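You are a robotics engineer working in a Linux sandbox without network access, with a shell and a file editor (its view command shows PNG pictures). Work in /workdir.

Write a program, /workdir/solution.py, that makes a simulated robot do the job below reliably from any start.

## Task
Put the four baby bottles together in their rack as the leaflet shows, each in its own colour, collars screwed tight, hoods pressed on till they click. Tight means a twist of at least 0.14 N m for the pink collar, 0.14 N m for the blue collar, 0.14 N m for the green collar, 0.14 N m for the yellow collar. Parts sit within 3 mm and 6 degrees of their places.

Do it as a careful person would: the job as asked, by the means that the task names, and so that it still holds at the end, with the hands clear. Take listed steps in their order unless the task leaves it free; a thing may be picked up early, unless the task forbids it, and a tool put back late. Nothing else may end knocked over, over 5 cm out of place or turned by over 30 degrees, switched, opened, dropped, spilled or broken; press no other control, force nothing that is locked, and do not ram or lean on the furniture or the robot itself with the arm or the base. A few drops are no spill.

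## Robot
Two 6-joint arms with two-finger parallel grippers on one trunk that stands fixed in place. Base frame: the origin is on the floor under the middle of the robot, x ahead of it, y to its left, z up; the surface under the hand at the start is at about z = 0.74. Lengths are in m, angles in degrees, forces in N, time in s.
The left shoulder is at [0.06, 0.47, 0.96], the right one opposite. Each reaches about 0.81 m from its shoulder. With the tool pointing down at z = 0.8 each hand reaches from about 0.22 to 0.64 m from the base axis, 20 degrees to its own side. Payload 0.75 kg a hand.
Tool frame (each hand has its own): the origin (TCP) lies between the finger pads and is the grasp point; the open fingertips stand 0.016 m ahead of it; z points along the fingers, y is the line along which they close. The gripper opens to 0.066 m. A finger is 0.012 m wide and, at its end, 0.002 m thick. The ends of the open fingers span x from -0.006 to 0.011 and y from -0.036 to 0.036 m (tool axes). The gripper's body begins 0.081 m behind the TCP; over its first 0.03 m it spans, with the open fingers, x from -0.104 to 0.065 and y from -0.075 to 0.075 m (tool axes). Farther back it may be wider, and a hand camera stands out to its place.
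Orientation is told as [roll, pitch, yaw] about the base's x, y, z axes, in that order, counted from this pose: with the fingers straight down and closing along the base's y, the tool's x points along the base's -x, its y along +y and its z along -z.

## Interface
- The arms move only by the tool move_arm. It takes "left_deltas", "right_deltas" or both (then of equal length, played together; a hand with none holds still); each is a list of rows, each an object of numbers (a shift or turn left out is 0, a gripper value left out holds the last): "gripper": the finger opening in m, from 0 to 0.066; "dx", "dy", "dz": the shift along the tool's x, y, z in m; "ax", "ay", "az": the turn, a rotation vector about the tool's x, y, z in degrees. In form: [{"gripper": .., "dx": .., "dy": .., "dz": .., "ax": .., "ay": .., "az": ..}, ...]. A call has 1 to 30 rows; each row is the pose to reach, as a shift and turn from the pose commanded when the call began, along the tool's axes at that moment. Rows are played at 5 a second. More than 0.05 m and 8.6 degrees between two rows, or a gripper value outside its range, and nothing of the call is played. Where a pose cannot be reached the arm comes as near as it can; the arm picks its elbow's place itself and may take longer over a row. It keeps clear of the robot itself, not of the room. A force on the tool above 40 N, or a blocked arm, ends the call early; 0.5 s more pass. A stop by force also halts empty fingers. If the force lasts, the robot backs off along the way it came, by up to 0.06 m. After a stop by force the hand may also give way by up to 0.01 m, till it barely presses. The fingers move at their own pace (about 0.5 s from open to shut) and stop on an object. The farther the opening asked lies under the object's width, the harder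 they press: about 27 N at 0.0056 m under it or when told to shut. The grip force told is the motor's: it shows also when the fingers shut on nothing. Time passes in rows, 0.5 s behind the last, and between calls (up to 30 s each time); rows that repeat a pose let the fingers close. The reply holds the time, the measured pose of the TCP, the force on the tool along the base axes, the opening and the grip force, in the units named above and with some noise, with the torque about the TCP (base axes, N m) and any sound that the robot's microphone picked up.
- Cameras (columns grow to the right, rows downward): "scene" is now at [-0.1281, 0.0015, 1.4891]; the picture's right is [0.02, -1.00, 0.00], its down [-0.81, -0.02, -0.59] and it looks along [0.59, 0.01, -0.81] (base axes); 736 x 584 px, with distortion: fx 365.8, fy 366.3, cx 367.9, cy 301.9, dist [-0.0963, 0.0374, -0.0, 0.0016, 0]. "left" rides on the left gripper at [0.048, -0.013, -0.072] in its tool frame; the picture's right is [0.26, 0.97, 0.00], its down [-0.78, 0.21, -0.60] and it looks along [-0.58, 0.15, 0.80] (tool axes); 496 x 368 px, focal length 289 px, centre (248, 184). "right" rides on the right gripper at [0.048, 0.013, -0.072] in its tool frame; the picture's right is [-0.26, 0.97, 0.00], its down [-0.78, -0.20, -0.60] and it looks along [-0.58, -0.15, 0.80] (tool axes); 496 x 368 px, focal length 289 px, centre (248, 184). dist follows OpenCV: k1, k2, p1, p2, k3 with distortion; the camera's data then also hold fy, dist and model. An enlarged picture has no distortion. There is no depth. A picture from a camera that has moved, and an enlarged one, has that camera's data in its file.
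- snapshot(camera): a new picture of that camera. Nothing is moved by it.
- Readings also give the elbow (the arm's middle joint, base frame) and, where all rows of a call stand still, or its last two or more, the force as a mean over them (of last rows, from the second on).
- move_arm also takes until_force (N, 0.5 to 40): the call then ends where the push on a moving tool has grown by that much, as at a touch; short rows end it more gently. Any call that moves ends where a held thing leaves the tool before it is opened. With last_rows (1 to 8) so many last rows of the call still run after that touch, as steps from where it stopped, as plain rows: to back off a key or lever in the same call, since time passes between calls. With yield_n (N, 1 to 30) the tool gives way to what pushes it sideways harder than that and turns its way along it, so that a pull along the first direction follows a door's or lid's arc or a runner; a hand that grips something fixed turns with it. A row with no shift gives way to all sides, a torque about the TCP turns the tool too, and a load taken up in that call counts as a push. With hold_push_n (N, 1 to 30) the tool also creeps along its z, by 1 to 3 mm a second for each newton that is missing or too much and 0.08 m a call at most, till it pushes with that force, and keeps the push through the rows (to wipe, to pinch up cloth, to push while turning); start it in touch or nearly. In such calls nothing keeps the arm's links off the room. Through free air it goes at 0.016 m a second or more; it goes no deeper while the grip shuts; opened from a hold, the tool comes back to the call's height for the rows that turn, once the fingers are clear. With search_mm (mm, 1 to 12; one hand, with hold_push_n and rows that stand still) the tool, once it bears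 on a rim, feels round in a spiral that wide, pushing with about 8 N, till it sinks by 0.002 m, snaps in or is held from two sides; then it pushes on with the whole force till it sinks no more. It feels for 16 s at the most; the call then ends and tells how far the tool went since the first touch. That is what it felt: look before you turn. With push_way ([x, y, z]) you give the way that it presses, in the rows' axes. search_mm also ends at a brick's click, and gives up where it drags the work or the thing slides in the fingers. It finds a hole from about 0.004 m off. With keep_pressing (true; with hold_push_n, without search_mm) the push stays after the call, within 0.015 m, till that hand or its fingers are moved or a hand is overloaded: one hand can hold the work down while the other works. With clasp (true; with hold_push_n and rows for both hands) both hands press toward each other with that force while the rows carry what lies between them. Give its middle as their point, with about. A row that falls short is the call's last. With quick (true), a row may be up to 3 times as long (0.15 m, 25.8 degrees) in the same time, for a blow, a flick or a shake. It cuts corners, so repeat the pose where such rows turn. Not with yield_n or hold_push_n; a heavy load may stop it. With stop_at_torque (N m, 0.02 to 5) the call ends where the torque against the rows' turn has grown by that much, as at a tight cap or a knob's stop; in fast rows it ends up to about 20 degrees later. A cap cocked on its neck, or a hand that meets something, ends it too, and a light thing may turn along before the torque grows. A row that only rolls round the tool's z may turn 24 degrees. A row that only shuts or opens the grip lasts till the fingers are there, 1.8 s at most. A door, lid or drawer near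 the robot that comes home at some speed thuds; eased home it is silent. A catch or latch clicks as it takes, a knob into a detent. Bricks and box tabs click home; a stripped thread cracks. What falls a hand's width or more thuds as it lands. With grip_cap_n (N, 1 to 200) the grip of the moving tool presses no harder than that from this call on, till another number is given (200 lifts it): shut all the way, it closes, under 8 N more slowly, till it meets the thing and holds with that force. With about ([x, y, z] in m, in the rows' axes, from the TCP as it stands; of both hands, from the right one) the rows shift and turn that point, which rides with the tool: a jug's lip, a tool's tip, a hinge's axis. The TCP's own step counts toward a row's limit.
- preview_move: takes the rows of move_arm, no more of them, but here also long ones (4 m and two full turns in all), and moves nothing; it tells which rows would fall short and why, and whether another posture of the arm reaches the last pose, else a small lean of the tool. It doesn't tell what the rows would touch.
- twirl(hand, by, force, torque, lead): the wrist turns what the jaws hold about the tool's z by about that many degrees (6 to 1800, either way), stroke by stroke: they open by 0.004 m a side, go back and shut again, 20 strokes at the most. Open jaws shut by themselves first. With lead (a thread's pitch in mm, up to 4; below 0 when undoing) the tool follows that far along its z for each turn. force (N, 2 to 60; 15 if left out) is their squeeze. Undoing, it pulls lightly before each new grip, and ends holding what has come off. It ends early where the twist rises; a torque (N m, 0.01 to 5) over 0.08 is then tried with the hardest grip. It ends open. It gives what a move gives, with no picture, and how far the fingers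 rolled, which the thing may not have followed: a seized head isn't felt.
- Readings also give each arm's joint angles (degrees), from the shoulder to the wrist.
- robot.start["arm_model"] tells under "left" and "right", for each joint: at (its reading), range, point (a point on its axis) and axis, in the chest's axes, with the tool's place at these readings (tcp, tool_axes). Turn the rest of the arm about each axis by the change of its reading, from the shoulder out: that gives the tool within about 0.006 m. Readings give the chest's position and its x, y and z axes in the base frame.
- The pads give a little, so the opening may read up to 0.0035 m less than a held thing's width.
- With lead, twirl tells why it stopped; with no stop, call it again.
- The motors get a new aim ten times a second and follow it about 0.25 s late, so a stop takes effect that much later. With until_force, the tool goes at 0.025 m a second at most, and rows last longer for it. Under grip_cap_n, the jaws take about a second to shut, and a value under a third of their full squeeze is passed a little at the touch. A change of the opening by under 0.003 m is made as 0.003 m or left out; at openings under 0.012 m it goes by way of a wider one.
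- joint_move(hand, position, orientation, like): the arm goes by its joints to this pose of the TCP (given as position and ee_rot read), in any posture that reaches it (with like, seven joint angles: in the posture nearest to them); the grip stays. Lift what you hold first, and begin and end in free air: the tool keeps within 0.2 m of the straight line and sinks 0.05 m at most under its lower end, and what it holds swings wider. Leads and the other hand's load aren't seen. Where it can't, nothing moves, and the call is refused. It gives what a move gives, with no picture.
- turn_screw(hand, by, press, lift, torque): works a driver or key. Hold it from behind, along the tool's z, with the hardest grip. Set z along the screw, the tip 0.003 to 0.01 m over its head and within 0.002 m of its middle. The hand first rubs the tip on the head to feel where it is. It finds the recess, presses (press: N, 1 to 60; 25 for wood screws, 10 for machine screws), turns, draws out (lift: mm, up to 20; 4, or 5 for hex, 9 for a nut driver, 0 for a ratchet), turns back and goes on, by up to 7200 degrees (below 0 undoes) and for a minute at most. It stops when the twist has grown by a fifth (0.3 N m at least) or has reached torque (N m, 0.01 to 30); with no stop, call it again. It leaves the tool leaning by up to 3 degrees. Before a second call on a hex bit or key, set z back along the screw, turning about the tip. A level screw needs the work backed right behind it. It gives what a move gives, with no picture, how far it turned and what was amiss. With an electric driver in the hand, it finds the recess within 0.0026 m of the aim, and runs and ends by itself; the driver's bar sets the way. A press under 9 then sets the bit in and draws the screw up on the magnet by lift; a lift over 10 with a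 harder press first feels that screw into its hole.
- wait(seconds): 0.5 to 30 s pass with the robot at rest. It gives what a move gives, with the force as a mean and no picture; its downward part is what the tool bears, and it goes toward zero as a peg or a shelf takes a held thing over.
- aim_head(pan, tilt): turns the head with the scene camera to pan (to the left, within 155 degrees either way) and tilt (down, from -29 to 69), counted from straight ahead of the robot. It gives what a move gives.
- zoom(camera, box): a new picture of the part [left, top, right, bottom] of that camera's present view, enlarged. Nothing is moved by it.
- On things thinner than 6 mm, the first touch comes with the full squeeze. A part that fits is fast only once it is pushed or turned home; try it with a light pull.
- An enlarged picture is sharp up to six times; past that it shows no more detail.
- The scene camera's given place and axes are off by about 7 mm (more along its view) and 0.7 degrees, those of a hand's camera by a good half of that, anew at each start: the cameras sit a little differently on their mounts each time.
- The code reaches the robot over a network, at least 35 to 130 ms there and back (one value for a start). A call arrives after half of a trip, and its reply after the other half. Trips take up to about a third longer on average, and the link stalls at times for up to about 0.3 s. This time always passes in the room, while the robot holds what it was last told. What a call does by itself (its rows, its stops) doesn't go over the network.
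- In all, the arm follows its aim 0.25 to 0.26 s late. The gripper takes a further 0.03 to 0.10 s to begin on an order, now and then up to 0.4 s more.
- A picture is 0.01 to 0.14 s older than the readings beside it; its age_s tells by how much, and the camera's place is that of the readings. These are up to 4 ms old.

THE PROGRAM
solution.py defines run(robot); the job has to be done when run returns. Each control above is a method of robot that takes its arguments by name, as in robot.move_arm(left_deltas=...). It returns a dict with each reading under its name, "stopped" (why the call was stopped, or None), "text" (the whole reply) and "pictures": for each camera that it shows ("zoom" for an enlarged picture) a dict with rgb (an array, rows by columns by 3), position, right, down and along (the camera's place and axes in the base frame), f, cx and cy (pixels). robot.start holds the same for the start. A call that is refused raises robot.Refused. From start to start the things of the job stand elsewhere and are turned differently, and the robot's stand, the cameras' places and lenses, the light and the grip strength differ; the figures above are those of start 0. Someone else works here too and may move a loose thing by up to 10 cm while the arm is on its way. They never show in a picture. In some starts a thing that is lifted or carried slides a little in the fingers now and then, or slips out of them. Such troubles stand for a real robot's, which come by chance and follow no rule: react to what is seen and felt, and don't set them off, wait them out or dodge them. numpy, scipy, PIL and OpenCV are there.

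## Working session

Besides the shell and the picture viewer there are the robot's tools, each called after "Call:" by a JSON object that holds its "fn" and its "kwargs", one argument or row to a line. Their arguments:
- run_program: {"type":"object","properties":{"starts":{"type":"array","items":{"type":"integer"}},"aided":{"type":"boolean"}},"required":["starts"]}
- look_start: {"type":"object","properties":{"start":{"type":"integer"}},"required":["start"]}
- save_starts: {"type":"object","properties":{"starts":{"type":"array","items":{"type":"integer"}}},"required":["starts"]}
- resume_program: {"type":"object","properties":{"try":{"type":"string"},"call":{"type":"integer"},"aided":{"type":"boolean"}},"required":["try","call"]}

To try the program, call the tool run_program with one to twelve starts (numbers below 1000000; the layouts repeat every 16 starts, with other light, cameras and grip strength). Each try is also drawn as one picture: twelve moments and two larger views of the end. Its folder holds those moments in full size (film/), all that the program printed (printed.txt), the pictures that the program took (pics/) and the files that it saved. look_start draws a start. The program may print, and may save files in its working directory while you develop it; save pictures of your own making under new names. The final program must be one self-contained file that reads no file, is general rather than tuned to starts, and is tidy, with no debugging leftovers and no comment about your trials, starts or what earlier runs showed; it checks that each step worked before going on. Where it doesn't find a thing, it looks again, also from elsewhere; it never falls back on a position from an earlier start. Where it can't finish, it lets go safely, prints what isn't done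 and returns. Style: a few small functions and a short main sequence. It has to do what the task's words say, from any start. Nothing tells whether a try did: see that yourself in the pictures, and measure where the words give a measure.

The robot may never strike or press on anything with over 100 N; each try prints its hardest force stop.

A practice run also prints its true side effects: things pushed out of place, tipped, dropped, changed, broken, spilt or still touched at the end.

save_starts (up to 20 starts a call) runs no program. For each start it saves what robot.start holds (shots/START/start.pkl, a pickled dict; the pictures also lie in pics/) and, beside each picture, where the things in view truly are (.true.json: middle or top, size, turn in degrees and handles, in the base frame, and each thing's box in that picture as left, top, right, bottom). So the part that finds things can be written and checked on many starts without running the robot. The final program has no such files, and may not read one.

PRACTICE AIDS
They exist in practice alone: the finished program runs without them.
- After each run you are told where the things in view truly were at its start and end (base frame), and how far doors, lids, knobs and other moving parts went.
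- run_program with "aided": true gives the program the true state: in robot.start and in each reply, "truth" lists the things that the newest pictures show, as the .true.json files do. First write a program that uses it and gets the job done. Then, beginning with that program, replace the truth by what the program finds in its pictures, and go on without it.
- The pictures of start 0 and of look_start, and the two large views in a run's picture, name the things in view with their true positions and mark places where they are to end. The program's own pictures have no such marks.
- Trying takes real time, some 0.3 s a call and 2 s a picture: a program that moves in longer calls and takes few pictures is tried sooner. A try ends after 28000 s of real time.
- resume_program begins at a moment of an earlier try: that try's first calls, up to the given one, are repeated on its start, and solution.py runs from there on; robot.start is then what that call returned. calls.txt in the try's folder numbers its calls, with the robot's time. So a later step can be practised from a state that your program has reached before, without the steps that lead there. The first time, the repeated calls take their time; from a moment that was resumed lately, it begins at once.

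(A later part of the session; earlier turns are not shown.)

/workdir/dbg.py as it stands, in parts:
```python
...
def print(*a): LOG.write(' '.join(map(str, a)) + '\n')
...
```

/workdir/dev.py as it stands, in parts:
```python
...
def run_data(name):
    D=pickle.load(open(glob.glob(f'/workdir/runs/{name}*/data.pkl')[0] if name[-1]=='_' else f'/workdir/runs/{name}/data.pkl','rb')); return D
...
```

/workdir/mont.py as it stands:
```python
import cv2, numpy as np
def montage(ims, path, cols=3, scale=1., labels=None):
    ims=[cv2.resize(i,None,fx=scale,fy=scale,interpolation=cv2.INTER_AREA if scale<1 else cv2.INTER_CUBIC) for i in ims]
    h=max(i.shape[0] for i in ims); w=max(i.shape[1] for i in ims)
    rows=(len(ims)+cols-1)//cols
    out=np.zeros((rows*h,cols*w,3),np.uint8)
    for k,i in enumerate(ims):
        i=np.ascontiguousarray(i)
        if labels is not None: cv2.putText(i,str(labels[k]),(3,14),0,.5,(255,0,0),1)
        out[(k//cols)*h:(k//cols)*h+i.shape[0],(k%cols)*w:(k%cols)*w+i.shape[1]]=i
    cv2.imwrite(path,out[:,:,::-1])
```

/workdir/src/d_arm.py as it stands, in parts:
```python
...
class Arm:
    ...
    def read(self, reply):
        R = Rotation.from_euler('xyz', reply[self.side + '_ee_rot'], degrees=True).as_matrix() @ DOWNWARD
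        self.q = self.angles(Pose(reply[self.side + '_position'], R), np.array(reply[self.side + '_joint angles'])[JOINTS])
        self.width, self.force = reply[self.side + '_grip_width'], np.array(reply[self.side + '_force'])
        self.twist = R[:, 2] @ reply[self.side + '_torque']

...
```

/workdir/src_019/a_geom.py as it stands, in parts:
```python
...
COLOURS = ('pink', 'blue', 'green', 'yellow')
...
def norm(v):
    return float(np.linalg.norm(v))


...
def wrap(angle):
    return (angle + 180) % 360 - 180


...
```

Call:
{"fn": "run_program", "kwargs": {
  "starts": [5,10,12,8],
  "aided": true
}}

```text
start 5: the program ran to its end; ended at 2614 s after 1571 calls; force stops 0; side effects: none; picture: runs/020_start5/film.png
truly, at the start (base frame, m): bottle rack middle [0.563, 0.028, 0.754], turned -91.0 degrees; pink feeding bottle middle [0.66, 0.222, 0.793], turned -120.0 degrees; vent tube middle [0.668, -0.352, 0.782], turned -93.0 degrees; teat middle [0.448, -0.242, 0.765], turned -50.0 degrees; blue feeding bottle middle [0.549, 0.349, 0.793], turned 170.0 degrees; vent tube middle [0.709, -0.224, 0.757], turned 132.0 degrees; teat middle [0.533, -0.179, 0.765], turned -93.0 degrees; green feeding bottle middle [0.686, 0.394, 0.793], turned 92.0 degrees; vent tube middle [0.71, -0.283, 0.756], turned -91.0 degrees; teat middle [0.524, -0.344, 0.765], turned -93.0 degrees; yellow feeding bottle middle [0.66, 0.307, 0.793], turned -45.0 degrees; vent tube middle [0.62, -0.3, 0.756], turned -91.0 degrees; teat middle [0.653, -0.432, 0.761], turned -48.0 degrees; pink collar middle [0.452, -0.34, 0.753], turned -93.0 degrees; pink hood middle [0.473, 0.406, 0.769], turned -104.0 degrees; blue collar middle [0.605, -0.183, 0.753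], turned -93.0 degrees
truly, at the end (base frame, m): bottle rack middle [0.466, 0.013, 0.754], turned -79.0 degrees; pink feeding bottle middle [0.502, 0.065, 0.798], turned 146.0 degrees; teat middle [0.413, 0.049, 0.87], turned -43.0 degrees; blue feeding bottle middle [0.531, -0.011, 0.803], turned -172.0 degrees; teat middle [0.502, 0.065, 0.87], turned -173.0 degrees; green feeding bottle middle [0.413, 0.048, 0.798], turned 18.0 degrees; teat middle [0.43, -0.038, 0.87], turned 117.0 degrees; yellow feeding bottle middle [0.43, -0.039, 0.798], turned 96.0 degrees; teat middle [0.556, 0.011, 0.867], turned 75.0 degrees; pink collar middle [0.502, 0.065, 0.845], turned 31.0 degrees; pink hood middle [0.473, 0.406, 0.769], turned -104.0 degrees; blue collar middle [0.547, 0.003, 0.845], turned -158.0 degrees; blue hood middle [0.565, 0.222, 0.769], turned -90.0 degrees; green collar middle [0.413, 0.048, 0.845], turned 95.0 degrees; green hood middle [0.47, 0.222, 0.769], turned -90.0 degrees; yellow collar middle [0.43, -0.039, 0.845], turned -85.0 degrees

start 10: the program ran to its end; ended at 1870 s after 1346 calls; force stops 0; side effects: none; picture: runs/020_start10/film.png
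truly, at the start (base frame, m): bottle rack middle [0.482, -0.039, 0.754], turned 79.0 degrees; pink feeding bottle middle [0.61, 0.122, 0.793], turned -120.0 degrees; vent tube middle [0.634, -0.52, 0.768], turned -153.0 degrees; teat middle [0.407, -0.373, 0.765], turned -90.0 degrees; blue feeding bottle middle [0.515, 0.292, 0.793], turned -95.0 degrees; vent tube middle [0.623, -0.29, 0.782], turned -90.0 degrees; teat middle [0.479, -0.29, 0.765], turned -90.0 degrees; green feeding bottle middle [0.61, 0.292, 0.793], turned -70.0 degrees; vent tube middle [0.623, -0.373, 0.782], turned -90.0 degrees; teat middle [0.412, -0.576, 0.761], turned -13.0 degrees; yellow feeding bottle middle [0.58, 0.203, 0.793], turned 17.0 degrees; vent tube middle [0.551, -0.373, 0.782], turned -90.0 degrees; teat middle [0.551, -0.456, 0.765], turned -90.0 degrees; pink collar middle [0.407, -0.456, 0.753], turned -90.0 degrees; pink hood middle [0.412, 0.307, 0.769], turned 107.0 degrees; blue collar middle [0.551, -0.29, 0.753], turned -90.0 degrees
truly, at the end (base frame, m): bottle rack middle [0.411, -0.034, 0.754], turned 84.0 degrees; pink feeding bottle middle [0.362, -0.074, 0.798], turned 178.0 degrees; blue feeding bottle middle [0.37, 0.015, 0.798], turned -76.0 degrees; green feeding bottle middle [0.452, -0.083, 0.798], turned 47.0 degrees; yellow feeding bottle middle [0.46, 0.006, 0.798], turned 20.0 degrees; pink collar middle [0.362, -0.074, 0.845], turned 109.0 degrees; pink hood middle [0.362, -0.074, 0.874], turned 94.0 degrees; blue collar middle [0.37, 0.015, 0.845], turned -161.0 degrees; blue hood middle [0.37, 0.015, 0.874], turned -122.0 degrees; green collar middle [0.452, -0.083, 0.845], turned -109.0 degrees; green hood middle [0.452, -0.083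, 0.874], turned -28.0 degrees; yellow collar middle [0.46, 0.006, 0.845], turned 107.0 degrees; yellow hood middle [0.46, 0.006, 0.874], turned -38.0 degrees; teat tray middle [0.516, -0.375, 0.765], turned -90.0 degrees

start 12: the program ran to its end; ended at 1579 s after 1141 calls; force stops 0; side effects: none; picture: runs/020_start12/film.png
truly, at the start (base frame, m): bottle rack middle [0.606, 0.048, 0.754], turned -74.0 degrees; pink feeding bottle middle [0.634, 0.22, 0.793], turned -121.0 degrees; vent tube middle [0.584, -0.428, 0.752], turned -166.0 degrees; teat middle [0.457, -0.273, 0.765], turned -90.0 degrees; blue feeding bottle middle [0.525, 0.347, 0.793], turned -99.0 degrees; vent tube middle [0.673, -0.19, 0.782], turned -90.0 degrees; teat middle [0.529, -0.19, 0.765], turned -90.0 degrees; green feeding bottle middle [0.638, 0.39, 0.793], turned -71.0 degrees; vent tube middle [0.673, -0.308, 0.756], turned 175.0 degrees; teat middle [0.541, -0.342, 0.765], turned 15.0 degrees; yellow feeding bottle middle [0.636, 0.305, 0.793], turned -46.0 degrees; vent tube middle [0.601, -0.273, 0.782], turned -90.0 degrees; teat middle [0.61, -0.333, 0.765], turned -124.0 degrees; pink collar middle [0.466, -0.436, 0.749], turned 88.0 degrees; pink hood middle [0.448, 0.395, 0.769], turned -91.0 degrees; blue collar middle [0.601, -0.19, 0.753], turned -90.0 degrees
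truly, at the end (base frame, m): bottle rack middle [0.457, 0.007, 0.754], turned -89.0 degrees; pink feeding bottle middle [0.501, 0.052, 0.798], turned 89.0 degrees; blue feeding bottle middle [0.504, -0.037, 0.798], turned 83.0 degrees; green feeding bottle middle [0.411, 0.05, 0.798], turned -169.0 degrees; yellow feeding bottle middle [0.414, -0.04, 0.798], turned -106.0 degrees; pink collar middle [0.501, 0.052, 0.845], turned 145.0 degrees; pink hood middle [0.501, 0.052, 0.874], turned -120.0 degrees; blue collar middle [0.504, -0.037, 0.845], turned -41.0 degrees; blue hood middle [0.504, -0.037, 0.874], turned -135.0 degrees; green collar middle [0.411, 0.05, 0.845], turned 55.0 degrees; green hood middle [0.411, 0.05, 0.874], turned -91.0 degrees; yellow collar middle [0.414, -0.04, 0.845], turned 78.0 degrees; yellow hood middle [0.414, -0.04, 0.874], turned -121.0 degrees

start 8: the program ran to its end; ended at 1419 s after 975 calls; force stops 0; side effects: none; picture: runs/020_start8/film.png
truly, at the start (base frame, m): bottle rack middle [0.497, 0.114, 0.754], turned -98.0 degrees; pink feeding bottle middle [0.56, 0.272, 0.793], turned -120.0 degrees; vent tube middle [0.466, -0.375, 0.768], turned 154.0 degrees; teat middle [0.342, -0.243, 0.765], turned 107.0 degrees; blue feeding bottle middle [0.465, 0.442, 0.793], turned -95.0 degrees; vent tube middle [0.588, -0.16, 0.756], turned -61.0 degrees; teat middle [0.431, -0.137, 0.765], turned -89.0 degrees; green feeding bottle middle [0.56, 0.442, 0.793], turned -70.0 degrees; vent tube middle [0.574, -0.249, 0.756], turned 131.0 degrees; teat middle [0.435, -0.303, 0.765], turned -89.0 degrees; yellow feeding bottle middle [0.56, 0.357, 0.793], turned -45.0 degrees; vent tube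 middle [0.505, -0.218, 0.782], turned -89.0 degrees; teat middle [0.565, -0.388, 0.761], turned 10.0 degrees; pink collar middle [0.371, -0.387, 0.749], turned 122.0 degrees; pink hood middle [0.37, 0.442, 0.769], turned -90.0 degrees; blue collar middle [0.503, -0.135, 0.753], turned -89.0 degrees
truly, at the end (base frame, m): bottle rack middle [0.355, 0.009, 0.754], turned -83.0 degrees; pink feeding bottle middle [0.394, 0.059, 0.798], turned 145.0 degrees; blue feeding bottle middle [0.405, -0.03, 0.798], turned 117.0 degrees; green feeding bottle middle [0.304, 0.048, 0.798], turned -151.0 degrees; yellow feeding bottle middle [0.317, -0.042, 0.798], turned -133.0 degrees; pink collar middle [0.394, 0.059, 0.845], turned -94.0 degrees; pink hood middle [0.394, 0.059, 0.874], turned -131.0 degrees; blue collar middle [0.405, -0.03, 0.845], turned 8.0 degrees; blue hood middle [0.405, -0.03, 0.874], turned -118.0 degrees; green collar middle [0.304, 0.048, 0.845], turned 40.0 degrees; green hood middle [0.304, 0.048, 0.874], turned -120.0 degrees; yellow collar middle [0.317, -0.042, 0.845], turned 102.0 degrees; yellow hood middle [0.317, -0.042, 0.874], turned 50.0 degrees; bottle tray middle [0.465, 0.357, 0.745], turned -90.0 degrees
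```

```bash
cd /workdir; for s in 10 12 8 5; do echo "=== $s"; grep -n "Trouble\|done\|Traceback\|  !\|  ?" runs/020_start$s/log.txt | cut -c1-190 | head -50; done
```

```text
=== 10
33:   ? left_mean force: [-3.63, -1.61, -2.82]
34:   ? right_mean force: [-0.28, -0.41, 1.98]
194:Trouble: the fingers do not get hold of the teat.
203:Trouble: the fingers do not get hold of the teat.
258:Trouble: the fingers do not find the collar's step.
268:Trouble: the fingers do not find the collar's step.
301:   ! move_arm [] stopped in row 6 (right hand): the torque grew by the amount asked; the commanded pose is now the measured one
302:   ? stopped in row 6 (right hand): the torque grew by the amount asked; the commanded pose is now the measured one
402:Trouble: the rack is not where it was.
409:Trouble: the rack is not where it was.
447:Trouble: the fingers do not find the collar's step.
523:   ! move_arm ['heard: snap'] None
524:   ? heard: snap
544:   ! move_arm ['heard: snap'] None
563:   ! move_arm ['heard: snap'] None
582:Trouble: the green hood is not on its stack.
587:Trouble: the green hood is not where it was.
592:Trouble: the green hood is not where it was.
615:   ! move_arm ['heard: snap'] None
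620:pink: done
621:blue: done
622:green: done
623:yellow: done
=== 12
33:   ? left_mean force: [-1.16, 1.5, 1.75]
34:   ? right_mean force: [-3.99, 1.44, -2.59]
375:Trouble: the fingers do not get hold of the pink collar.
453:   ! move_arm ['heard: snap'] None
454:   ? heard: snap
474:   ! move_arm ['heard: snap'] None
495:   ! move_arm ['heard: snap'] None
515:   ! move_arm ['heard: snap'] None
520:pink: done
521:blue: done
522:green: done
523:yellow: done
=== 8
33:   ? left_mean force: [2.07, -1.63, 1.85]
34:   ? right_mean force: [-3.44, 1.97, -3.31]
315:   ! move_arm [] stopped in row 7 (right hand): the torque grew by the amount asked; the commanded pose is now the measured one
316:   ? stopped in row 7 (right hand): the torque grew by the amount asked; the commanded pose is now the measured one
364:Trouble: the fingers do not get hold of the pink collar.
428:   ! move_arm ['heard: snap'] None
429:   ? heard: snap
450:   ! move_arm ['heard: snap'] None
470:   ! move_arm ['heard: snap'] None
489:   ! move_arm ['heard: snap'] None
494:pink: done
495:blue: done
496:green: done
497:yellow: done
=== 5
33:   ? left_mean force: [0.8, -1.06, 2.09]
34:   ? right_mean force: [-3.95, 2.15, -3.42]
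128:Trouble: the vent is no longer there.
139:Trouble: the fingers do not get hold of the vent.
392:Trouble: the fingers do not find the collar's step.
398:Trouble: the blue collar is not on its stack.
460:Trouble: the blue collar is not where it was.
467:Trouble: the blue collar is not where it was.
476:Trouble: the blue collar is not where it was.
485:Trouble: the blue collar is not where it was.
494:Trouble: the blue collar is not where it was.
503:Trouble: the blue collar is not where it was.
512:Trouble: the blue collar is not where it was.
521:Trouble: the blue collar is not where it was.
530:Trouble: the blue collar is not where it was.
539:Trouble: the blue collar is not where it was.
548:Trouble: the blue collar is not where it was.
557:Trouble: the blue collar is not where it was.
566:Trouble: the blue collar is not where it was.
575:Trouble: the blue collar is not where it was.
584:Trouble: the blue collar is not where it was.
593:Trouble: the blue collar is not where it was.
602:Trouble: the blue collar is not where it was.
611:Trouble: the blue collar is not where it was.
620:Trouble: the blue collar is not where it was.
629:Trouble: the blue collar is not where it was.
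638:Trouble: the blue collar is not where it was.
647:Trouble: the blue collar is not where it was.
656:Trouble: the blue collar is not where it was.
665:Trouble: the blue collar is not where it was.
674:Trouble: the blue collar is not where it was.
683:Trouble: the blue collar is not where it was.
692:Trouble: the blue collar is not where it was.
701:Trouble: the blue collar is not where it was.
710:Trouble: the blue collar is not where it was.
719:Trouble: the blue collar is not where it was.
728:Trouble: the blue collar is not where it was.
737:Trouble: the blue collar is not where it was.
740:pink: not done: no hood
741:blue: not done: no collar, no hood
742:green: not done: no hood
743:yellow: not done: no hood
```

View /workdir/runs/020_start5/film.png

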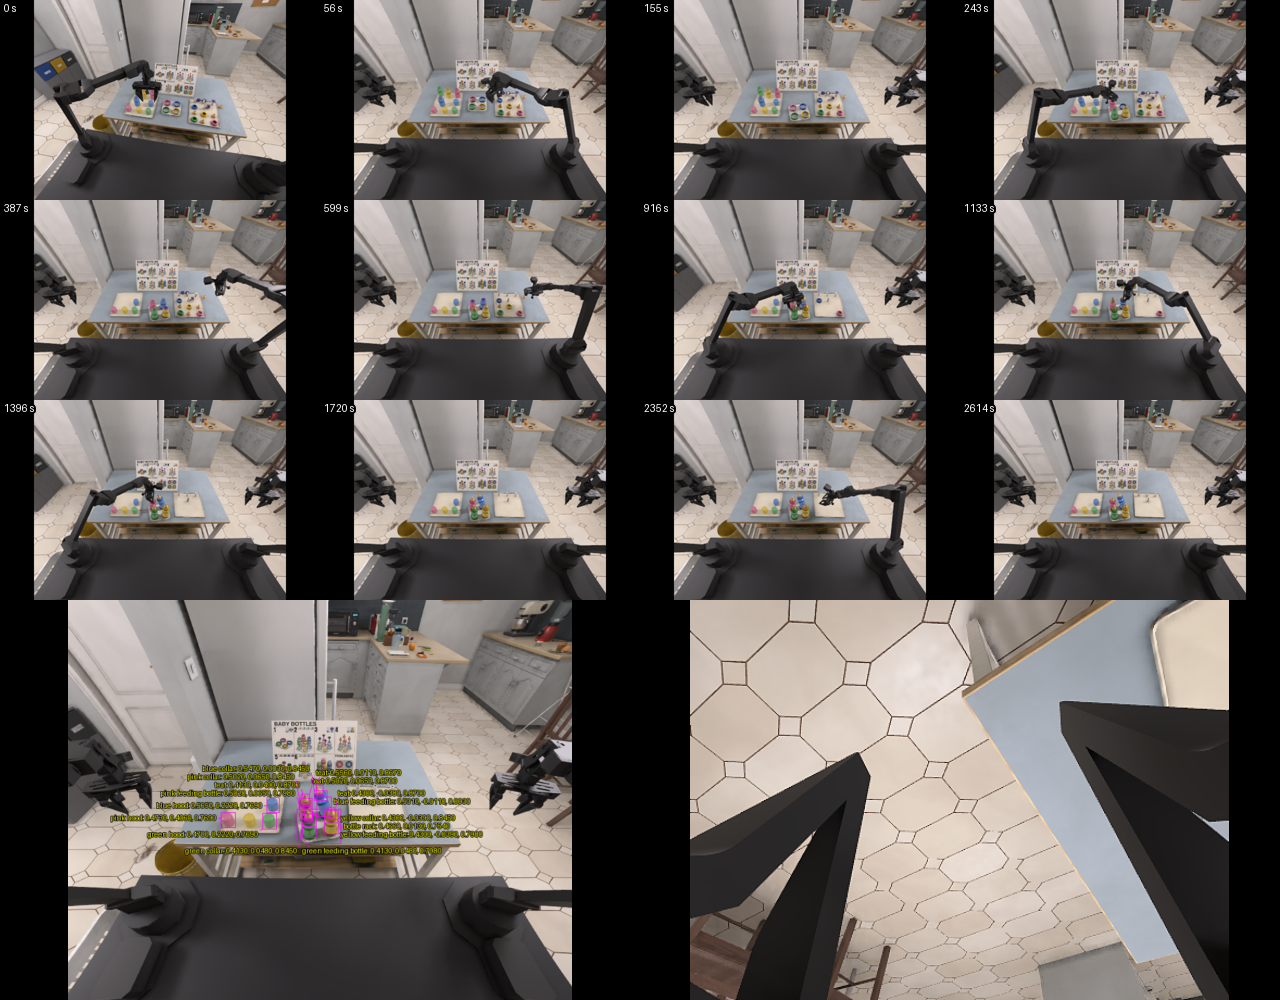

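```bash
cd /workdir && sed -n 335,402p runs/020_start5/log.txt | cut -c1-200; echo; sed -n 455,480p runs/020_start5/log.txt | cut -c1-220
```

```text
954s c645  shut  0.0511 
955s c647 #156 hold blue collar 0.93 [-0.777 0.031 1.098] 0.94 [-1.1 0.1 1.4] [0.091 -0.190 -0.000] 0.0511  | T d=[0.9 -2.4 0.3] tilt 0
959s c649 #157 hold blue collar 0.89 [-0.044 -0.027 -0.019] 0.89 [-0.072 -0.032 -0.010] [0.131 0.166 0.000] 0.0507  | T d=[0.2 -3.6 0.4] tilt 0
959s c649  refine  ctrt [-0.743 -0.362 -0.854 0.872 0.176 0.287 0.089] 
959s c649 #158 locate teat 0.93 [-1.283 -0.007 -0.034]  | T d=[0.3 -3.2 -0.6] tilt 0
963s c653  above  [0.2 0.0 55.2] 
968s c657 #159 down blue collar [0.1 0.5 1.9] [4.0 4.4 8.6]  | T d=[0.5 -3.7 1.0] tilt 0
973s c662 #160 seat blue collar 0.91 1.01 [-0.079 0.092 -0.007] 0.3  | T d=[0.2 -4.1 -0.9] tilt 0
973s c662  refine  rcrt [-0.060 0.157 -0.612 0.376 0.108 0.383 0.043] 
== collar t=973 call 662 cpu 100
975s c664  refine  rcr [0.085 -0.488 -0.079 0.116 0.220 0.388 -0.012] 
975s c664 #161 locate blue collar 0.9 [-0.580 -0.221 -0.168]  | T d=[0.1 -4.3 -0.2] tilt 0
977s c665  strokes blue collar right 25 80 
985s c671  ledge  [0.015 -0.412 1.299] 0.0433 [0.3 0.0 8.3] 
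988s c673  turn  0 12 [-2.1 -1.2 1.2] -0.05 [7.6 6.0 10.4] 0.0433 12 
992s c674  turn  8 12 [-1.1 1.1 1.4] -0.03 [-7.4 -8.2 14.6] 0.0433 12 
995s c677  stroke  80 6 0 
1007s c686  ledge  [1.106 -0.106 1.274] 0.0466 [8.0 5.2 13.4] 
1010s c688  turn  0 12 [-3.2 -1.5 0.8] -0.09 [-0.9 -0.1 7.0] 0.0466 12 
1013s c689  turn  8 12 [-3.1 1.5 0.6] -0.15 [-6.9 -6.9 13.2] 0.0466 12 
1017s c692  stroke  160 4.3 0 
1029s c701  ledge  [1.6 0.0 1.4] 0.0466 [8.0 4.3 13.4] 
1033s c703  turn  0 12 [-3.2 -1.6 0.5] -0.14 [5.7 5.8 9.8] 0.0466 12 
1035s c704  turn  8 12 [-3.9 1.9 0.6] -0.13 [-7.6 -7.2 14.3] 0.0466 12 
1039s c707  stroke  240 3.4 0 
1049s c714  ledge  [-0.214 -1.061 1.174] 0.0444 [0.8 0.5 9.2] 
1053s c716  turn  0 12 [-2.7 -1.2 1.3] -0 [6.7 6.8 9.7] 0.0444 12 
1057s c717  turn  8 12 [-2.1 1.4 1.5] -0.05 [-8.1 -6.5 15.6] 0.0444 12 
1060s c720  stroke  320 3.4 0 
1072s c729  ledge  [0.7 -1.8 2.0] 0.0429 [-3.8 -4.4 11.0] 
1076s c731  turn  0 12 [-3.7 -2.6 1.9] -0.11 [-4.0 -4.2 8.9] 0.0429 12 
1079s c732  turn  8 12 [-3.1 1.7 2.5] -0.15 [-10.0 -8.9 16.3] 0.0429 12 
1082s c735  stroke  400 3.6 0 
1090s c741  ledge  [-1.0 -1.6 -5.0] 0.0503 [5.7 4.4 7.9] 
1099s c749  ledge  [0.428 0.849 0.998] 0.0433 [0.1 -0.2 12.1] 
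1102s c751  turn  0 24 [-3.2 -2.1 1.3] -0.06 [6.7 6.4 17.4] 0.0433 24 
1105s c752  turn  8 24 [-1.8 0.2 0.8] 0.06 [-6.9 -6.1 23.1] 0.0433 24 
1108s c755  stroke  480 0.9 -0.05 
1117s c761  ledge  [-0.4 -1.8 1.8] 0.0433 [0.7 -1.0 11.4] 
1121s c763  turn  0 24 [-4.3 -3.0 0.3] -0.09 [8.4 7.1 19.9] 0.0437 24 
1126s c764  turn  8 24 [-5.2 1.1 0.3] -0.13 [-9.2 -7.9 25.2] 0.0437 24 
1129s c767  stroke  560 0.3 0.03 
1141s c776  ledge  [1.3 -0.3 1.7] 0.0433 [-3.9 -4.4 7.5] 
1146s c778  turn  0 24 [-4.1 -2.2 1.0] -0.14 [6.1 4.5 20.8] 0.0433 24 
1151s c779  turn  8 24 [-4.3 2.2 1.0] -0.16 [-10.1 -8.8 24.6] 0.0433 24 
1154s c782  stroke  640 1 0.09 
1163s c788  ledge  [1.6 -0.6 1.7] 0.0433 [6.3 4.1 13.5] 
1168s c790  turn  0 24 [-4.0 -3.0 0.6] -0.13 [5.6 4.4 17.8] 0.0433 24 
1172s c791  turn  8 24 [-4.8 1.5 0.2] -0.14 [-9.9 -8.7 23.9] 0.0433 24 
1175s c794  stroke  720 0.2 0.09 
1185s c800  ledge  [0.734 -0.581 1.189] 0.0433 [-7.3 -5.1 5.6] 
1190s c802  turn  0 24 [-3.7 -2.5 0.5] -0.15 [5.8 5.4 17.1] 0.0433 24 
1195s c803  turn  8 24 [-3.2 0.9 0.6] -0.19 [-9.0 -9.5 23.5] 0.0437 24 
1198s c806  stroke  800 0.5 0.11 
1207s c812  ledge  [-1.6 -1.9 -6.9] 0.0488 [-8.9 -7.0 2.4] 
1216s c821  ledge  [-2.5 -3.0 -10.9] 0 [-3.1 -2.2 0.6] 
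1223s c828  ledge  [-1.2 -2.5 -10.5] 0 [2.9 2.4 3.0] 
Trouble: the fingers do not find the collar's step.
1232s c836  refine  rcrcrrt [-0.9 1.4 -0.0 -0.8 0.0 0.0 0.0] 
1232s c836 #164 survey  5 of 5 7 
== collar t=1232 call 836 cpu 104
1238s c838  refine  rr [-0.335 1.029 -0.120 -0.042 0.053 0.074 0.047] 
1238s c838 #165 locate blue collar 0.23 [-2.7 5.1 0.3]  | T d=[-5.4 -28.6 -1.3] tilt 21
Trouble: the blue collar is not on its stack.
1246s c845  refine  rcrcrrt [0.312 -0.906 -0.057 -0.101 0.008 0.002 -0.000] 
1246s c845 #168 survey  6 of 6 7 
== collar t=1246 call 845 cpu 106
1253s c847 #169 examine pink collar (0 0.744 0.93 0.99) [-0.6 1.5 0.9]  | T d=[4.0 -3.3 0.4] tilt 0

1476s c1007  stroke  640 0.7 0.17 
== collar t=1476 call 1007 cpu 111
1482s c1009 #177 examine blue collar (98 0.771 0.32 0.08) (82 0.770 0.60 0.76) [-23.7 -6.9 2.2] 
1482s c1009  plan blue collar right 93.9 28 0.0528 110 
1493s c1012 #178 examine blue collar (83 0.770 0.67 0.00) (86 0.768 0.64 0.00) [-16.7 -15.7 -0.3] 
Trouble: the blue collar is not where it was.
1501s c1019  refine  rcrcrrc [-0.529 -0.484 -0.018 0.487 0.008 0.000 -0.000] 
1501s c1019 #181 survey  5 of 5 7 
== collar t=1501 call 1019 cpu 113
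1508s c1021 #182 examine blue collar (98 0.771 0.00 0.08) (82 0.770 0.70 0.73) [-26.3 -28.2 2.5] 
1508s c1021  plan blue collar right 96.5 23 0.0528 100 
1519s c1024 #183 examine blue collar (82 0.770 0.00 0.00) (89 0.769 0.00 0.89) [-21.9 36.2 -2.7] 
Trouble: the blue collar is not where it was.
1527s c1031  refine  rcrcrrc [-0.011 -0.050 -0.008 -0.054 0.008 0.000 -0.000] 
1527s c1031 #186 survey  4 of 5 7 
== collar t=1527 call 1031 cpu 116
1534s c1034 #187 seat blue collar 0.21 0.31 [2.6 -2.5 -0.7] 0.5 
1537s c1036 #188 seat blue collar 0.12 0.22 [2.3 -2.9 -0.3] 0.7 
1545s c1039 #189 search  
== collar t=1545 call 1039 cpu 117
1554s c1042 #190 examine blue collar (90 0.769 0.00 0.05) (90 0.769 0.00 1.00) [-34.0 0.5 0.0] 
Trouble: the blue collar is not where it was.
1561s c1049  refine  rcrcrrc [0.054 0.050 -0.006 -0.003 0.008 0.001 0.000] 
1561s c1049 #193 survey  4 of 5 7 
== collar t=1561 call 1049 cpu 120
1569s c1052 #194 seat blue collar 0.13 0.24 [4.8 0.2 2.0] 10.6 
```

```bash
cd /workdir && sed -n '186,204p;245,304p;396,412p;436,448p;572,616p' runs/020_start10/log.txt | cut -c1-200
```

```text
453s c343 #102 seat teat 0.63 0.73 [-1.4 0.4 0.1] 2  | T d=[2.0 1.0 -0.1] tilt 0
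453s c343  refine  rtrrv [-0.679 -0.162 -0.621 -0.100 0.119 0.065 -0.018] 
== teat t=453 call 343 cpu 62
459s c345 #103 examine teat (0 0.744 0.65 0.70) [-1.8 -1.5 1.2]  | T d=[1.7 -0.9 0.2] tilt 0
459s c345  plan teat right 0.5 10 0.0296 10 
462s c349 #104 last teat 0.72 [0.079 0.151 0.430] 0.044  | T d=[1.7 -0.7 0.6] tilt 0
465s c351  at  [-0.334 -0.118 -0.882] [0.0 -0.1 2.1] 
467s c352  shut  0.0285 
Trouble: the fingers do not get hold of the teat.
477s c361  refine  rrtrvrv [-0.445 0.570 -0.010 0.272 -0.001 0.001 0.000] 
477s c361 #107 survey  10 of 10 5 
== teat t=477 call 361 cpu 66
484s c363 #108 examine teat (0 0.744 0.70 0.67) [-0.486 -0.701 0.686]  | T d=[0.991 -0.859 -0.314] tilt 0
484s c363  plan teat right 0.7 10 0.0296 10 
487s c367 #109 last teat 0.79 [0.953 0.064 0.246] 0.044  | T d=[1.9 -0.8 -0.1] tilt 0
490s c369  at  [-0.841 -0.786 0.702] [1.1 0.1 3.4] 
492s c370  shut  0.0283 
Trouble: the fingers do not get hold of the teat.
501s c379  refine  rrtrvrv [-0.033 0.016 0.007 0.018 -0.002 0.001 0.000] 
593s c451  refine  rr [0.294 0.003 -0.064 -0.471 -0.003 -0.031 -0.067] 
593s c451 #134 locate teat 0.29 [-0.215 0.188 -0.069]  | T d=[2.5 0.2 0.2] tilt 0
594s c452  above  [-0.0 -0.5 56.4] 
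599s c456 #135 down green collar [0.8 1.2 2.6] [-0.4 -1.7 9.5] 
603s c461 #136 seat green collar 0.89 0.99 [-0.6 -0.2 1.6] 1.1 
603s c461  refine  rcr [-0.3 -0.5 -0.4 1.5 -0.4 -0.0 0.1] 
== collar t=603 call 461 cpu 80
605s c463  refine  rrcr [0.926 0.679 0.265 -0.035 -0.087 -0.058 -0.040] 
605s c463 #137 locate green collar 0.71 [0.355 0.040 0.012] 
607s c464  strokes green collar right 0 240 
619s c473  ledge  [-0.213 -0.338 -0.964] 0.0485 [-2.0 -1.4 10.1] 
626s c479  ledge  [1.197 0.662 -0.370] 0.0483 [-6.9 -7.5 3.3] 
635s c488  ledge  [1.009 0.204 -1.228] 0.0488 [3.2 4.3 10.0] 
Trouble: the fingers do not find the collar's step.
647s c496  refine  rtrcrtrt [-0.967 -0.143 -0.081 -0.774 -0.006 0.001 -0.000] 
647s c496 #140 survey  7 of 7 5 
== collar t=647 call 496 cpu 83
653s c498  refine  rrc [0.189 0.071 0.141 0.478 -0.048 -0.258 0.034] 
653s c498 #141 locate green collar 0.7 [0.428 0.075 0.140] 
654s c499  strokes green collar right 0 240 
664s c505  ledge  [-0.1 -0.3 -1.5] 0.0493 [0.4 0.8 2.2] 
673s c513  ledge  [-0.5 0.5 -3.3] 0.0495 [-1.2 -1.0 1.8] 
680s c521  ledge  [-0.9 -0.9 -3.3] 0.0495 [-4.7 -5.1 2.7] 
Trouble: the fingers do not find the collar's step.
691s c529  refine  rrcrtrt [-0.155 -0.328 0.282 -1.010 -0.005 -0.001 -0.000] 
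691s c529 #144 survey  7 of 7 5 
== collar t=691 call 529 cpu 86
697s c531  refine  rrc [0.5 -1.5 0.3 0.8 0.2 -0.1 0.0] 
697s c531 #145 locate green collar 0.61 [-0.192 0.064 0.784] 
699s c532  strokes green collar right 0 240 
709s c539  ledge  [0.3 0.3 -1.5] 0.0493 [-6.6 -5.1 1.0] 
719s c548  ledge  [0.5 1.4 -0.0] 0.0467 [1.0 0.4 11.2] 
722s c550  turn  0 12 [-0.072 0.244 0.044] -0.06 [-1.8 -2.6 14.4] 0.0467 12 
724s c551  turn  8 12 [-0.406 -0.373 -0.109] -0.05 [-3.9 -2.6 14.1] 0.0467 12 
726s c552  turn  16 12 [-1.5 -0.2 -0.2] -0.06 [-7.1 -6.6 15.3] 0.0467 12 
729s c553  turn  24 12 [-3.2 -0.4 0.2] -0.02 [2.4 4.7 8.2] 0.0467 12 
731s c554  turn  32 12 [-3.1 -0.1 0.5] -0.05 [1.5 4.9 3.1] 0.0467 12 
733s c555  turn  40 12 [-2.8 0.5 0.5] -0.05 [2.7 4.0 7.8] 0.0467 12 
736s c558  stroke  240 3.3 0 
751s c567  ledge  [0.428 0.434 0.853] 0.0432 [-7.7 -7.3 3.7] 
755s c569  turn  0 24 [-0.397 -0.197 0.282] -0.06 [-4.9 -3.9 23.4] 0.0435 24 
757s c570  turn  8 24 [-0.727 -0.127 0.128] -0.07 [-7.1 -6.3 22.5] 0.0435 24 
759s c571  turn  16 24 [-0.875 0.304 0.076] -0.03 [-9.0 -8.3 25.8] 0.0435 24 
762s c572  turn  24 24 [-1.9 -0.2 0.3] -0.1 [8.3 9.1 20.4] 0.0435 24 
764s c573  turn  32 24 [-2.1 0.5 0.3] -0.05 [7.9 9.3 17.9] 0.0435 24 
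766s c574  turn  40 24 [-1.7 0.3 0.1] -0.01 [6.6 6.8 17.1] 0.0435 24 
769s c577  stroke  480 0.3 0 
784s c586  ledge  [0.501 -0.412 0.637] 0.0432 [-1.7 -1.6 8.0] 
788s c588  turn  0 24 [-0.7 -1.4 -0.1] -0.04 [-5.3 -4.8 24.1] 0.0435 24 
790s c589  turn  8 24 [-0.823 -0.538 -0.334] -0.18 [-2.6 -1.8 24.6] 0.0435 24 
794s c590  turn  16 24 [-2.3 0.7 -0.5] -0.22 [-9.8 -7.4 24.6] 0.0435 24 
796s c591  turn  24 24 [-2.8 -0.6 -0.3] -0.13 [4.4 5.3 16.7] 0.0435 24 
799s c592  turn  32 24 [-2.9 0.6 -0.4] -0.22 [5.6 8.7 18.7] 0.0435 24 
801s c593  turn  40 24 [-2.0 1.4 -0.4] -0.2 [2.7 3.8 16.1] 0.0435 24 
804s c596  stroke  720 -0.4 0.13 
818s c603  ledge  [-0.129 0.764 0.178] 0.0435 [0.8 0.9 4.3] 
   ! move_arm [] stopped in row 6 (right hand): the torque grew by the amount asked; the commanded pose is now the measured one
   ? stopped in row 6 (right hand): the torque grew by the amount asked; the commanded pose is now the measured one
822s c605  turn  0 24 [-2.0 -0.4 0.4] 0.02 [-0.500 0.700 0.900] 0.0435 0 
825s c608  stroke  760 0.4 0.2 
1142s c815  at  [0.198 0.309 -0.659] [0.7 0.3 -3.2] 
1144s c816  shut  0.0505 
1145s c818 #164 hold yellow collar 0.89 [-0.7 -0.1 1.5] 0.9 [-1.1 0.0 1.9] [-0.040 -0.060 -0.000] 0.0505 
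1149s c820 #165 hold yellow collar 0.81 [-0.219 0.078 0.194] 0.82 [-0.272 0.086 0.252] [-0.094 -0.031 -0.000] 0.0505 
1149s c820  refine  r [0.959 1.134 0.098 0.075 0.189 -0.151 -0.018] 
1149s c820 #166 locate teat 0.29 [-0.846 -0.172 -0.045]  | T d=[3.0 0.5 0.4] tilt 0
Trouble: the rack is not where it was.
1154s c824  refine  rcrcrcrt [-2.0 -1.6 0.0 -0.4 -0.0 0.0 -0.0] 
1154s c824 #169 survey  4 of 4 5 
== collar t=1154 call 824 cpu 100
1160s c826 #170 hold yellow collar 0.81 [-0.008 0.009 -0.014] 0.82 [-0.036 0.007 -0.002] [-0.065 0.046 -0.000] 0.0505 
1160s c826  refine  r [6.0 6.2 0.1 0.2 0.1 -0.0 -0.0] 
1160s c826 #171 locate teat 0.29 [-3.8 -3.7 -0.5]  | T d=[4.2 1.4 -0.1] tilt 0
Trouble: the rack is not where it was.
1160s c827 #172 hold yellow collar 0.83 [0.065 -0.022 -0.038] 0.83 [0.037 -0.017 -0.038] [-0.135 0.096 -0.000] 0.0505 
1167s c829  set down yellow collar [0.558 -0.461 0.756] 0 
1174s c836  refine  rcrcrcr [-5.8 -6.3 -0.1 -0.3 -0.0 0.0 -0.0] 
1250s c892  ledge  [0.034 0.452 1.274] 0.044 [6.1 -7.1 13.2] 
1253s c894  turn  0 12 [-1.6 1.3 1.8] -0.03 [6.1 -7.2 10.1] 0.044 12 
1255s c895  turn  8 12 [-0.8 -0.0 1.5] -0.05 [-5.8 5.3 14.3] 0.044 12 
1258s c898  stroke  160 5.2 0 
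1269s c906  ledge  [0.2 -0.2 1.5] 0.0447 [-2.9 3.3 8.9] 
1273s c908  turn  0 12 [-0.6 0.3 1.6] -0.06 [7.6 -8.8 10.7] 0.0447 12 
1275s c909  turn  8 12 [0.5 -0.6 1.7] -0.03 [-3.7 2.9 15.3] 0.0447 12 
1278s c912  stroke  240 4.6 0 
1287s c918  ledge  [0.7 -1.4 1.3] 0.047 [2.4 -3.9 9.6] 
1296s c927  ledge  [1.5 0.7 0.8] 0.0498 [0.5 -0.3 8.7] 
1305s c936  ledge  [1.1 -2.2 1.9] 0.047 [2.0 -3.0 6.9] 
Trouble: the fingers do not find the collar's step.
1313s c944  refine  rcrcrcrc [-1.2 -1.3 0.1 0.6 -0.0 -0.0 -0.0] 
1750s c1254 #215 hold green hood 0.9 [-0.085 -0.029 0.100] 0.93 [0.054 -0.015 0.069] [0.052 -0.497 -0.000] 0.0485 
1750s c1254  refine  rch [0.160 -0.846 -0.034 -0.745 -0.071 -0.040 -0.055] 
1750s c1254 #216 locate green collar 0.52 [-0.341 0.401 -0.095] 
1756s c1259  above  [-1.1 0.7 40.2] 
1760s c1263 #217 down green hood [2.0 -1.4 0.1] [-7.1 11.6 4.2] 
1766s c1268 #218 seat green hood 0.66 0.76 [4.3 -1.7 1.1] 0 
1766s c1268  refine  hh [0.5 -0.1 0.1 1.6 -0.2 -0.1 0.1] 
== end t=1766 call 1268 cpu 127
1775s c1271  refine  rrr [-0.030 0.746 -0.080 0.178 0.025 0.058 0.030] 
1775s c1271 #219 locate green hood 0.21 [-0.7 -3.5 0.2] 
Trouble: the green hood is not on its stack.
1782s c1278  refine  rhrhrh [-2.0 -0.2 -0.1 -1.4 0.0 0.0 -0.0] 
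1782s c1278 #222 survey  1 of 1 5 
== hood t=1782 call 1278 cpu 130
1788s c1280 #223 examine green hood (0 0.743 0.00 0.00) [6.1 -4.1 0.0] 
Trouble: the green hood is not where it was.
1795s c1287  refine  rhrhrh [-0.104 0.090 -0.070 0.073 -0.000 0.001 0.000] 
1795s c1287 #226 survey  1 of 1 5 
== hood t=1795 call 1287 cpu 131
1801s c1289 #227 examine green hood (0 0.743 0.00 0.00) [5.9 -10.3 0.0] 
Trouble: the green hood is not where it was.
1808s c1296  refine  rhrhrh [-0.011 0.008 -0.068 0.011 -0.000 0.001 0.000] 
1808s c1296 #230 survey  0 of 1 5 
== hood t=1808 call 1296 cpu 134
1815s c1299 #231 seat green hood 0.21 0.31 [8.0 -7.7 1.3] 0 
1818s c1301 #232 seat green hood 0.43 0.53 [8.9 -8.8 0.7] 0.1 
== hood t=1818 call 1301 cpu 134
1820s c1303 #233 examine green hood (0 0.851 0.72 0.99) [-1.010 1.037 0.263] 
1820s c1303  plan green hood right 4.6 15 0.05 15 
1823s c1306 #234 last green hood 0.72 [0.118 0.066 0.068] 0.066 
1827s c1310  at  [0.5 2.0 0.5] [0.8 0.9 -2.9] 
1829s c1311  shut  0.049 
1831s c1313 #235 hold green hood 0.63 [-2.4 -0.2 -1.0] 0.85 [-5.6 -0.2 -0.3] [-0.4 14.2 -0.0] 0.049 
1835s c1315 #236 hold green hood 0.81 [0.600 -0.311 -0.189] 0.82 [0.669 -0.271 -0.509] [0.4 1.5 0.0] 0.049 
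1835s c1315  refine  rhr [0.226 0.036 -0.395 0.172 -0.051 0.132 -0.015] 
1835s c1315 #237 locate green collar 0.67 [-0.822 -0.979 -0.305] 
1841s c1320  above  [0.1 -0.9 46.4] 
1846s c1324 #238 down green hood [0.485 -0.421 -0.560] [1.2 0.8 7.4] 
1850s c1329 #239 seat green hood 0.85 0.95 [0.819 0.190 -0.008] 0 
1850s c1329  refine  hhh [0.105 -0.308 -0.197 0.200 -0.231 0.041 -0.004] 
== end t=1850 call 1329 cpu 137
1853s c1331  refine  rrhr [0.663 0.194 0.033 0.866 0.013 -0.114 0.036] 
1853s c1331 #240 locate green hood 0.72 [0.034 -0.067 -0.119] 
   ! move_arm ['heard: snap'] None
1860s c1338  press  right 5 6 [-0.272 -0.570 -1.127] [5.3 6.5 17.9] True 6 
```

```bash
cd /workdir && cat > t32.py <<'EOF'
"""relative turn collar vs bottle over time"""
from dev import *
import re
for run in sys.argv[1:]:
    D=run_data(run); S=D['shots']; log=open(f'runs/{run}/log.txt').read()
    for c in COLOURS:
        rel=[]
        for i,s in enumerate(S):
            T={t['name']:t for t in s['truth']}
            a,b=T.get(c+' collar'),T.get(c+' feeding bottle')
            if a and b and norm((np.array(a['centre'])-b['centre'])[:2])<.005 and a['centre'][2]<.856:
                r=(round(wrap(a['yaw']-b['yaw']),1),a['centre'][2])
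                if not rel or rel[-1][1:]!=r: rel.append((i,*r))
        m=re.findall(rf'strokes {c} collar (\w+ \d+ \d+)',log)
        if len(rel)>1: print(run,c,m,rel,'total',(rel[0][1]-rel[-1][1])%360+360)
EOF
python3 t32.py 018_start0 018_start13 019_start13 019_start12 020_start8 020_start10 020_start12 020_start5 | cut -c1-260; grep -n " rack \|drawn" runs/020_start{5,12,10,8}/log.txt | cut -c1-200; python3 -c "
from dev import *
print([t for t in run_data('020_start5')['shots'][0]['truth'] if 'rack' in t['name']])"
```

```text
018_start0 pink ['left 0 240'] [(167, 115.0, 0.851), (170, -119.0, 0.848), (171, 6.0, 0.846), (172, -56.0, 0.845), (188, -57.0, 0.845)] total 532.0
018_start0 blue ['left 0 240'] [(143, 45.0, 0.851), (146, 170.0, 0.848), (147, -68.0, 0.846), (148, -130.0, 0.845), (160, -131.0, 0.845), (171, -130.0, 0.845), (172, -131.0, 0.845), (200, -130.0, 0.845)] total 535.0
019_start13 pink ['left 0 240'] [(155, 104.0, 0.851), (156, 105.0, 0.851), (158, -68.0, 0.845), (183, -67.0, 0.845)] total 531.0
019_start13 blue ['right 0 240'] [(139, 160.0, 0.851), (140, 159.0, 0.851), (142, -20.0, 0.845), (190, -21.0, 0.845)] total 541.0
019_start12 blue ['right 15 80'] [(169, 84.0, 0.851), (172, -94.0, 0.845)] total 538.0
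019_start12 green ['left 0 240'] [(188, -149.0, 0.845), (217, -148.0, 0.845)] total 719.0
020_start8 pink ['left 0 240'] [(157, -60.0, 0.851), (160, 122.0, 0.845), (184, 121.0, 0.845)] total 539.0
020_start8 blue ['right 0 240'] [(136, 71.0, 0.851), (139, -109.0, 0.845), (160, -108.0, 0.845), (192, -109.0, 0.845)] total 540.0
020_start10 pink ['right 0 240'] [(159, 105.0, 0.851), (162, -68.0, 0.845), (212, -69.0, 0.845)] total 534.0
020_start10 blue ['left 0 240'] [(151, 94.0, 0.851), (154, -85.0, 0.845), (162, -86.0, 0.845), (193, -85.0, 0.845)] total 539.0
020_start12 pink ['left 15 100'] [(162, -124.0, 0.851), (163, -123.0, 0.851), (165, 56.0, 0.845), (181, 57.0, 0.845), (182, 56.0, 0.845)] total 540.0
020_start12 blue ['right 15 80'] [(141, 56.0, 0.851), (144, -124.0, 0.845), (165, -125.0, 0.845), (197, -124.0, 0.845)] total 540.0
020_start5 pink ['left 15 100'] [(174, 71.0, 0.853), (175, 62.0, 0.851), (177, -115.0, 0.845)] total 546.0
runs/020_start5/log.txt:29:== rack t=92 call 56 cpu 26
runs/020_start5/log.txt:30:92s c56  rack  [0.563 0.024 0.749] -0.5545 [0.454 0.000 0.749] 0.3693 
runs/020_start5/log.txt:38:117s c67  drawn  left 10 [2.3 1.8 0.4] [6.0 -6.1 -4.8] 0.0052 0.0041 
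runs/020_start5/log.txt:41:125s c77  rack  [0.465 0.015 0.750] 14.25 [0.454 0.000 0.750] 0.3693 
runs/020_start5/log.txt:47:146s c88  drawn  left 10 [2.5 1.4 3.1] [-9.3 11.2 8.4] 0.0052 0.0056 
runs/020_start5/log.txt:50:154s c98  rack  [0.467 0.009 0.749] 11.25 [0.454 0.000 0.749] 0.3693 
runs/020_start12/log.txt:29:== rack t=93 call 56 cpu 26
runs/020_start12/log.txt:30:93s c56  rack  [0.604 0.048 0.749] 15.85 [0.451 0.000 0.749] 0.3663 
runs/020_start12/log.txt:38:119s c70  drawn  left 15 [2.6 4.4 -4.3] [7.7 -5.8 0.3] 0.0036 0.0037 
runs/020_start12/log.txt:41:127s c80  rack  [0.453 0.003 0.749] -0.5361 [0.451 0.000 0.749] 0.3663 
runs/020_start10/log.txt:29:== rack t=92 call 56 cpu 25
runs/020_start10/log.txt:30:92s c56  rack  [0.484 -0.039 0.750] -11.36 [0.404 -0.028 0.750] 0.3189 
runs/020_start10/log.txt:38:116s c69  drawn  right 10 [4.3 -0.8 0.1] [5.5 4.8 -3.1] 0.005 0.0055 
runs/020_start10/log.txt:41:124s c79  rack  [0.410 -0.034 0.750] -4.507 [0.404 -0.028 0.750] 0.3189 
runs/020_start10/log.txt:402:Trouble: the rack is not where it was.
runs/020_start10/log.txt:409:Trouble: the rack is not where it was.
runs/020_start8/log.txt:29:== rack t=93 call 56 cpu 27
runs/020_start8/log.txt:30:93s c56  rack  [0.498 0.112 0.750] -8.171 [0.353 0.013 0.750] 0.2684 
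runs/020_start8/log.txt:38:123s c69  drawn  left 10 [-0.410 0.584 -0.536] [2.1 -1.9 0.4] 0.005 0.0035 
runs/020_start8/log.txt:41:130s c79  rack  [0.357 0.007 0.750] 7.397 [0.353 0.013 0.750] 0.2684 
[{'name': 'bottle rack', 'centre': [0.563, 0.028, 0.754], 'size': [0.17, 0.17, 0.029], 'yaw': -91.0, 'tilt': 0, 'foot_top_z': [0.74, 0.769]}]
```

```bash
cd /workdir && for s in 12 8; do grep "stroke\|turn \|ledge" runs/020_start$s/log.txt | awk '/strokes/{print; next} /ledge/{printf "L%s,%s,%s w%s | ", $4,$5,$6,$7; next} /turn/{printf "%s ", $9; next} {print "->",$4,$5,$6}' | cut -c1-160; done
```

```text
644s c483  strokes yellow collar right 0 240 
L[0.497,0.890,0.477] w0.0469 | -0.03 -0.05 -0.07 -0.05 -0.04 -0.06 -> 240 3.3 0
L[0.234,1.268,-0.046] w0.0499 | L[0.200,0.075,0.442] w0.0435 | -0.02 -0.05 -0.04 -0.04 0 -0.02 -> 480 0.6 -0.03
L[0.182,0.114,0.395] w0.0469 | -0.03 -0.28 -> 560 -0.8 0.18
781s c576  strokes blue collar right 15 80 
L[0.6,-1.6,0.5] w0.0441 | 0 -0.07 -> 80 4.8 0
L[-0.066,0.272,0.250] w0.0444 | -0.02 0.02 -> 160 3.8 0
L[0.164,0.941,0.154] w0.0449 | -0.02 -0.05 -> 240 2.8 0
L[-0.061,-0.440,0.479] w0.0437 | 0.01 -0.03 -> 320 1.9 0
L[-0.526,-0.546,0.821] w0.0445 | 0.01 -0.05 -> 400 1.3 0
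L[1.4,-0.2,0.1] w0.0447 | -0.06 0.01 -> 480 -0.1 0.01
L[0.316,-0.875,0.677] w0.0435 | -0.03 -0.18 -> 560 -0.5 0.11
L[0.849,0.712,-0.043] w0.0447 | -0.12 -0.2 -> 640 -0.7 0.15
L[0.694,0.695,-0.153] w0.0444 | -0.21 -0.19 -> 720 -0.8 0.18
1010s c735  strokes green collar left 0 240 
L[-0.1,-0.7,2.2] w0.0441 | -0.07 -0.04 -0.07 -0.05 -0.03 -0.06 -> 240 4.9 0
L[0.7,1.0,2.1] w0.0439 | -0.05 -0.1 -0.06 -0.03 -0.03 -0.04 -> 480 2.1 -0.02
L[-0.7,0.9,1.8] w0.0471 | L[2.1,-0.7,1.7] w0.0471 | L[2.4,-1.3,1.6] w0.0469 | -0.11 -0.24 -0.3 -> 600 1 0.2
1200s c861  strokes pink collar left 15 100 
L[-0.1,-0.3,1.8] w0.0442 | -0.04 -0.04 0.04 -> 100 5.8 0
L[0.1,-0.3,1.5] w0.0465 | -0.03 0.05 0.01 -> 200 4.6 0
L[-0.1,-0.2,1.6] w0.0445 | -0.01 -0.01 -0.03 -> 300 3.6 0
L[0.2,-0.6,1.4] w0.0447 | -0.02 -0.01 -0.03 -> 400 2.4 0
L[-0.6,0.5,-5.9] w0.0503 | L[0.7,-0.2,1.6] w0.0435 | -0.05 0.04 -0.06 -> 500 1.1 0
L[0.5,0.2,1.4] w0.0445 | -0.19 -0.17 -0.11 -> 600 0.6 0.14
L[-0.762,0.519,0.963] w0.0447 | -0.26 -0.19 -0.2 -> 700 0.5 0.19
618s c434  strokes yellow collar right 0 240 
L[0.3,-1.0,1.8] w0.0447 | -0.07 -0.04 -0.06 -0.03 0 -0.03 -> 240 4.3 0
L[0.405,-0.132,1.203] w0.0447 | -0.08 -0.04 -0.03 -0.1 -0.03 -0.05 -> 480 1.5 0.03
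L[-0.3,-0.2,1.6] w0.0447 | -0.03 -0.26 -> 560 0.8 0.18
743s c515  strokes blue collar right 0 240 
L[-0.288,1.166,0.707] w0.048 | L[-0.189,-0.846,1.090] w0.0442 | -0.05 -0.01 -0.04 -0.05 -0.04 -0.03 -> 240 4.3 0
L[1.7,0.3,1.7] w0.044 | -0.07 -0.02 -0.06 -0.07 0 0.01 -> 480 0.9 -0.02
L[-0.2,-0.1,1.5] w0.044 | -0.02 -0.2 -0.19 -0.18 -0.18 -0.17 -> 720 0.5 0.13
L[0.635,-0.064,1.064] w0.0435 | -0.2 -0.2 -0.22 -0.17 -0.19 -0.1 -> 960 0.5 0.11
L[0.135,-0.175,0.686] w0.0432 | 0.04 -> 1000 0.8 0.21
954s c647  strokes green collar left 0 240 
L[1.250,-0.486,1.098] w0.0447 | -0.08 -0.03 -0.05 -0.06 0 -0.02 -> 240 4.2 0
L[1.6,-1.8,1.1] w0.0483 | L[0.166,0.241,1.251] w0.0447 | -0.06 -0.05 -0.03 -0.04 -0.05 -0.01 -> 480 1.5 -0
L[-0.1,-0.4,1.3] w0.0447 | -0.06 -0.29 -> 560 0.8 0.21
1121s c758  strokes pink collar left 0 240 
L[1.279,0.235,0.849] w0.0467 | -0.06 -0.08 0 -0.04 -0.04 -0.1 -> 240 3.9 0
L[0.925,-0.581,0.911] w0.0465 | -0.04 -0.05 -0.05 -0.1 0 -0.07 -> 480 1.1 0
L[1.251,-0.958,1.011] w0.0435 | -0.05 -0.23 -0.26 -> 600 0.4 0.16
```

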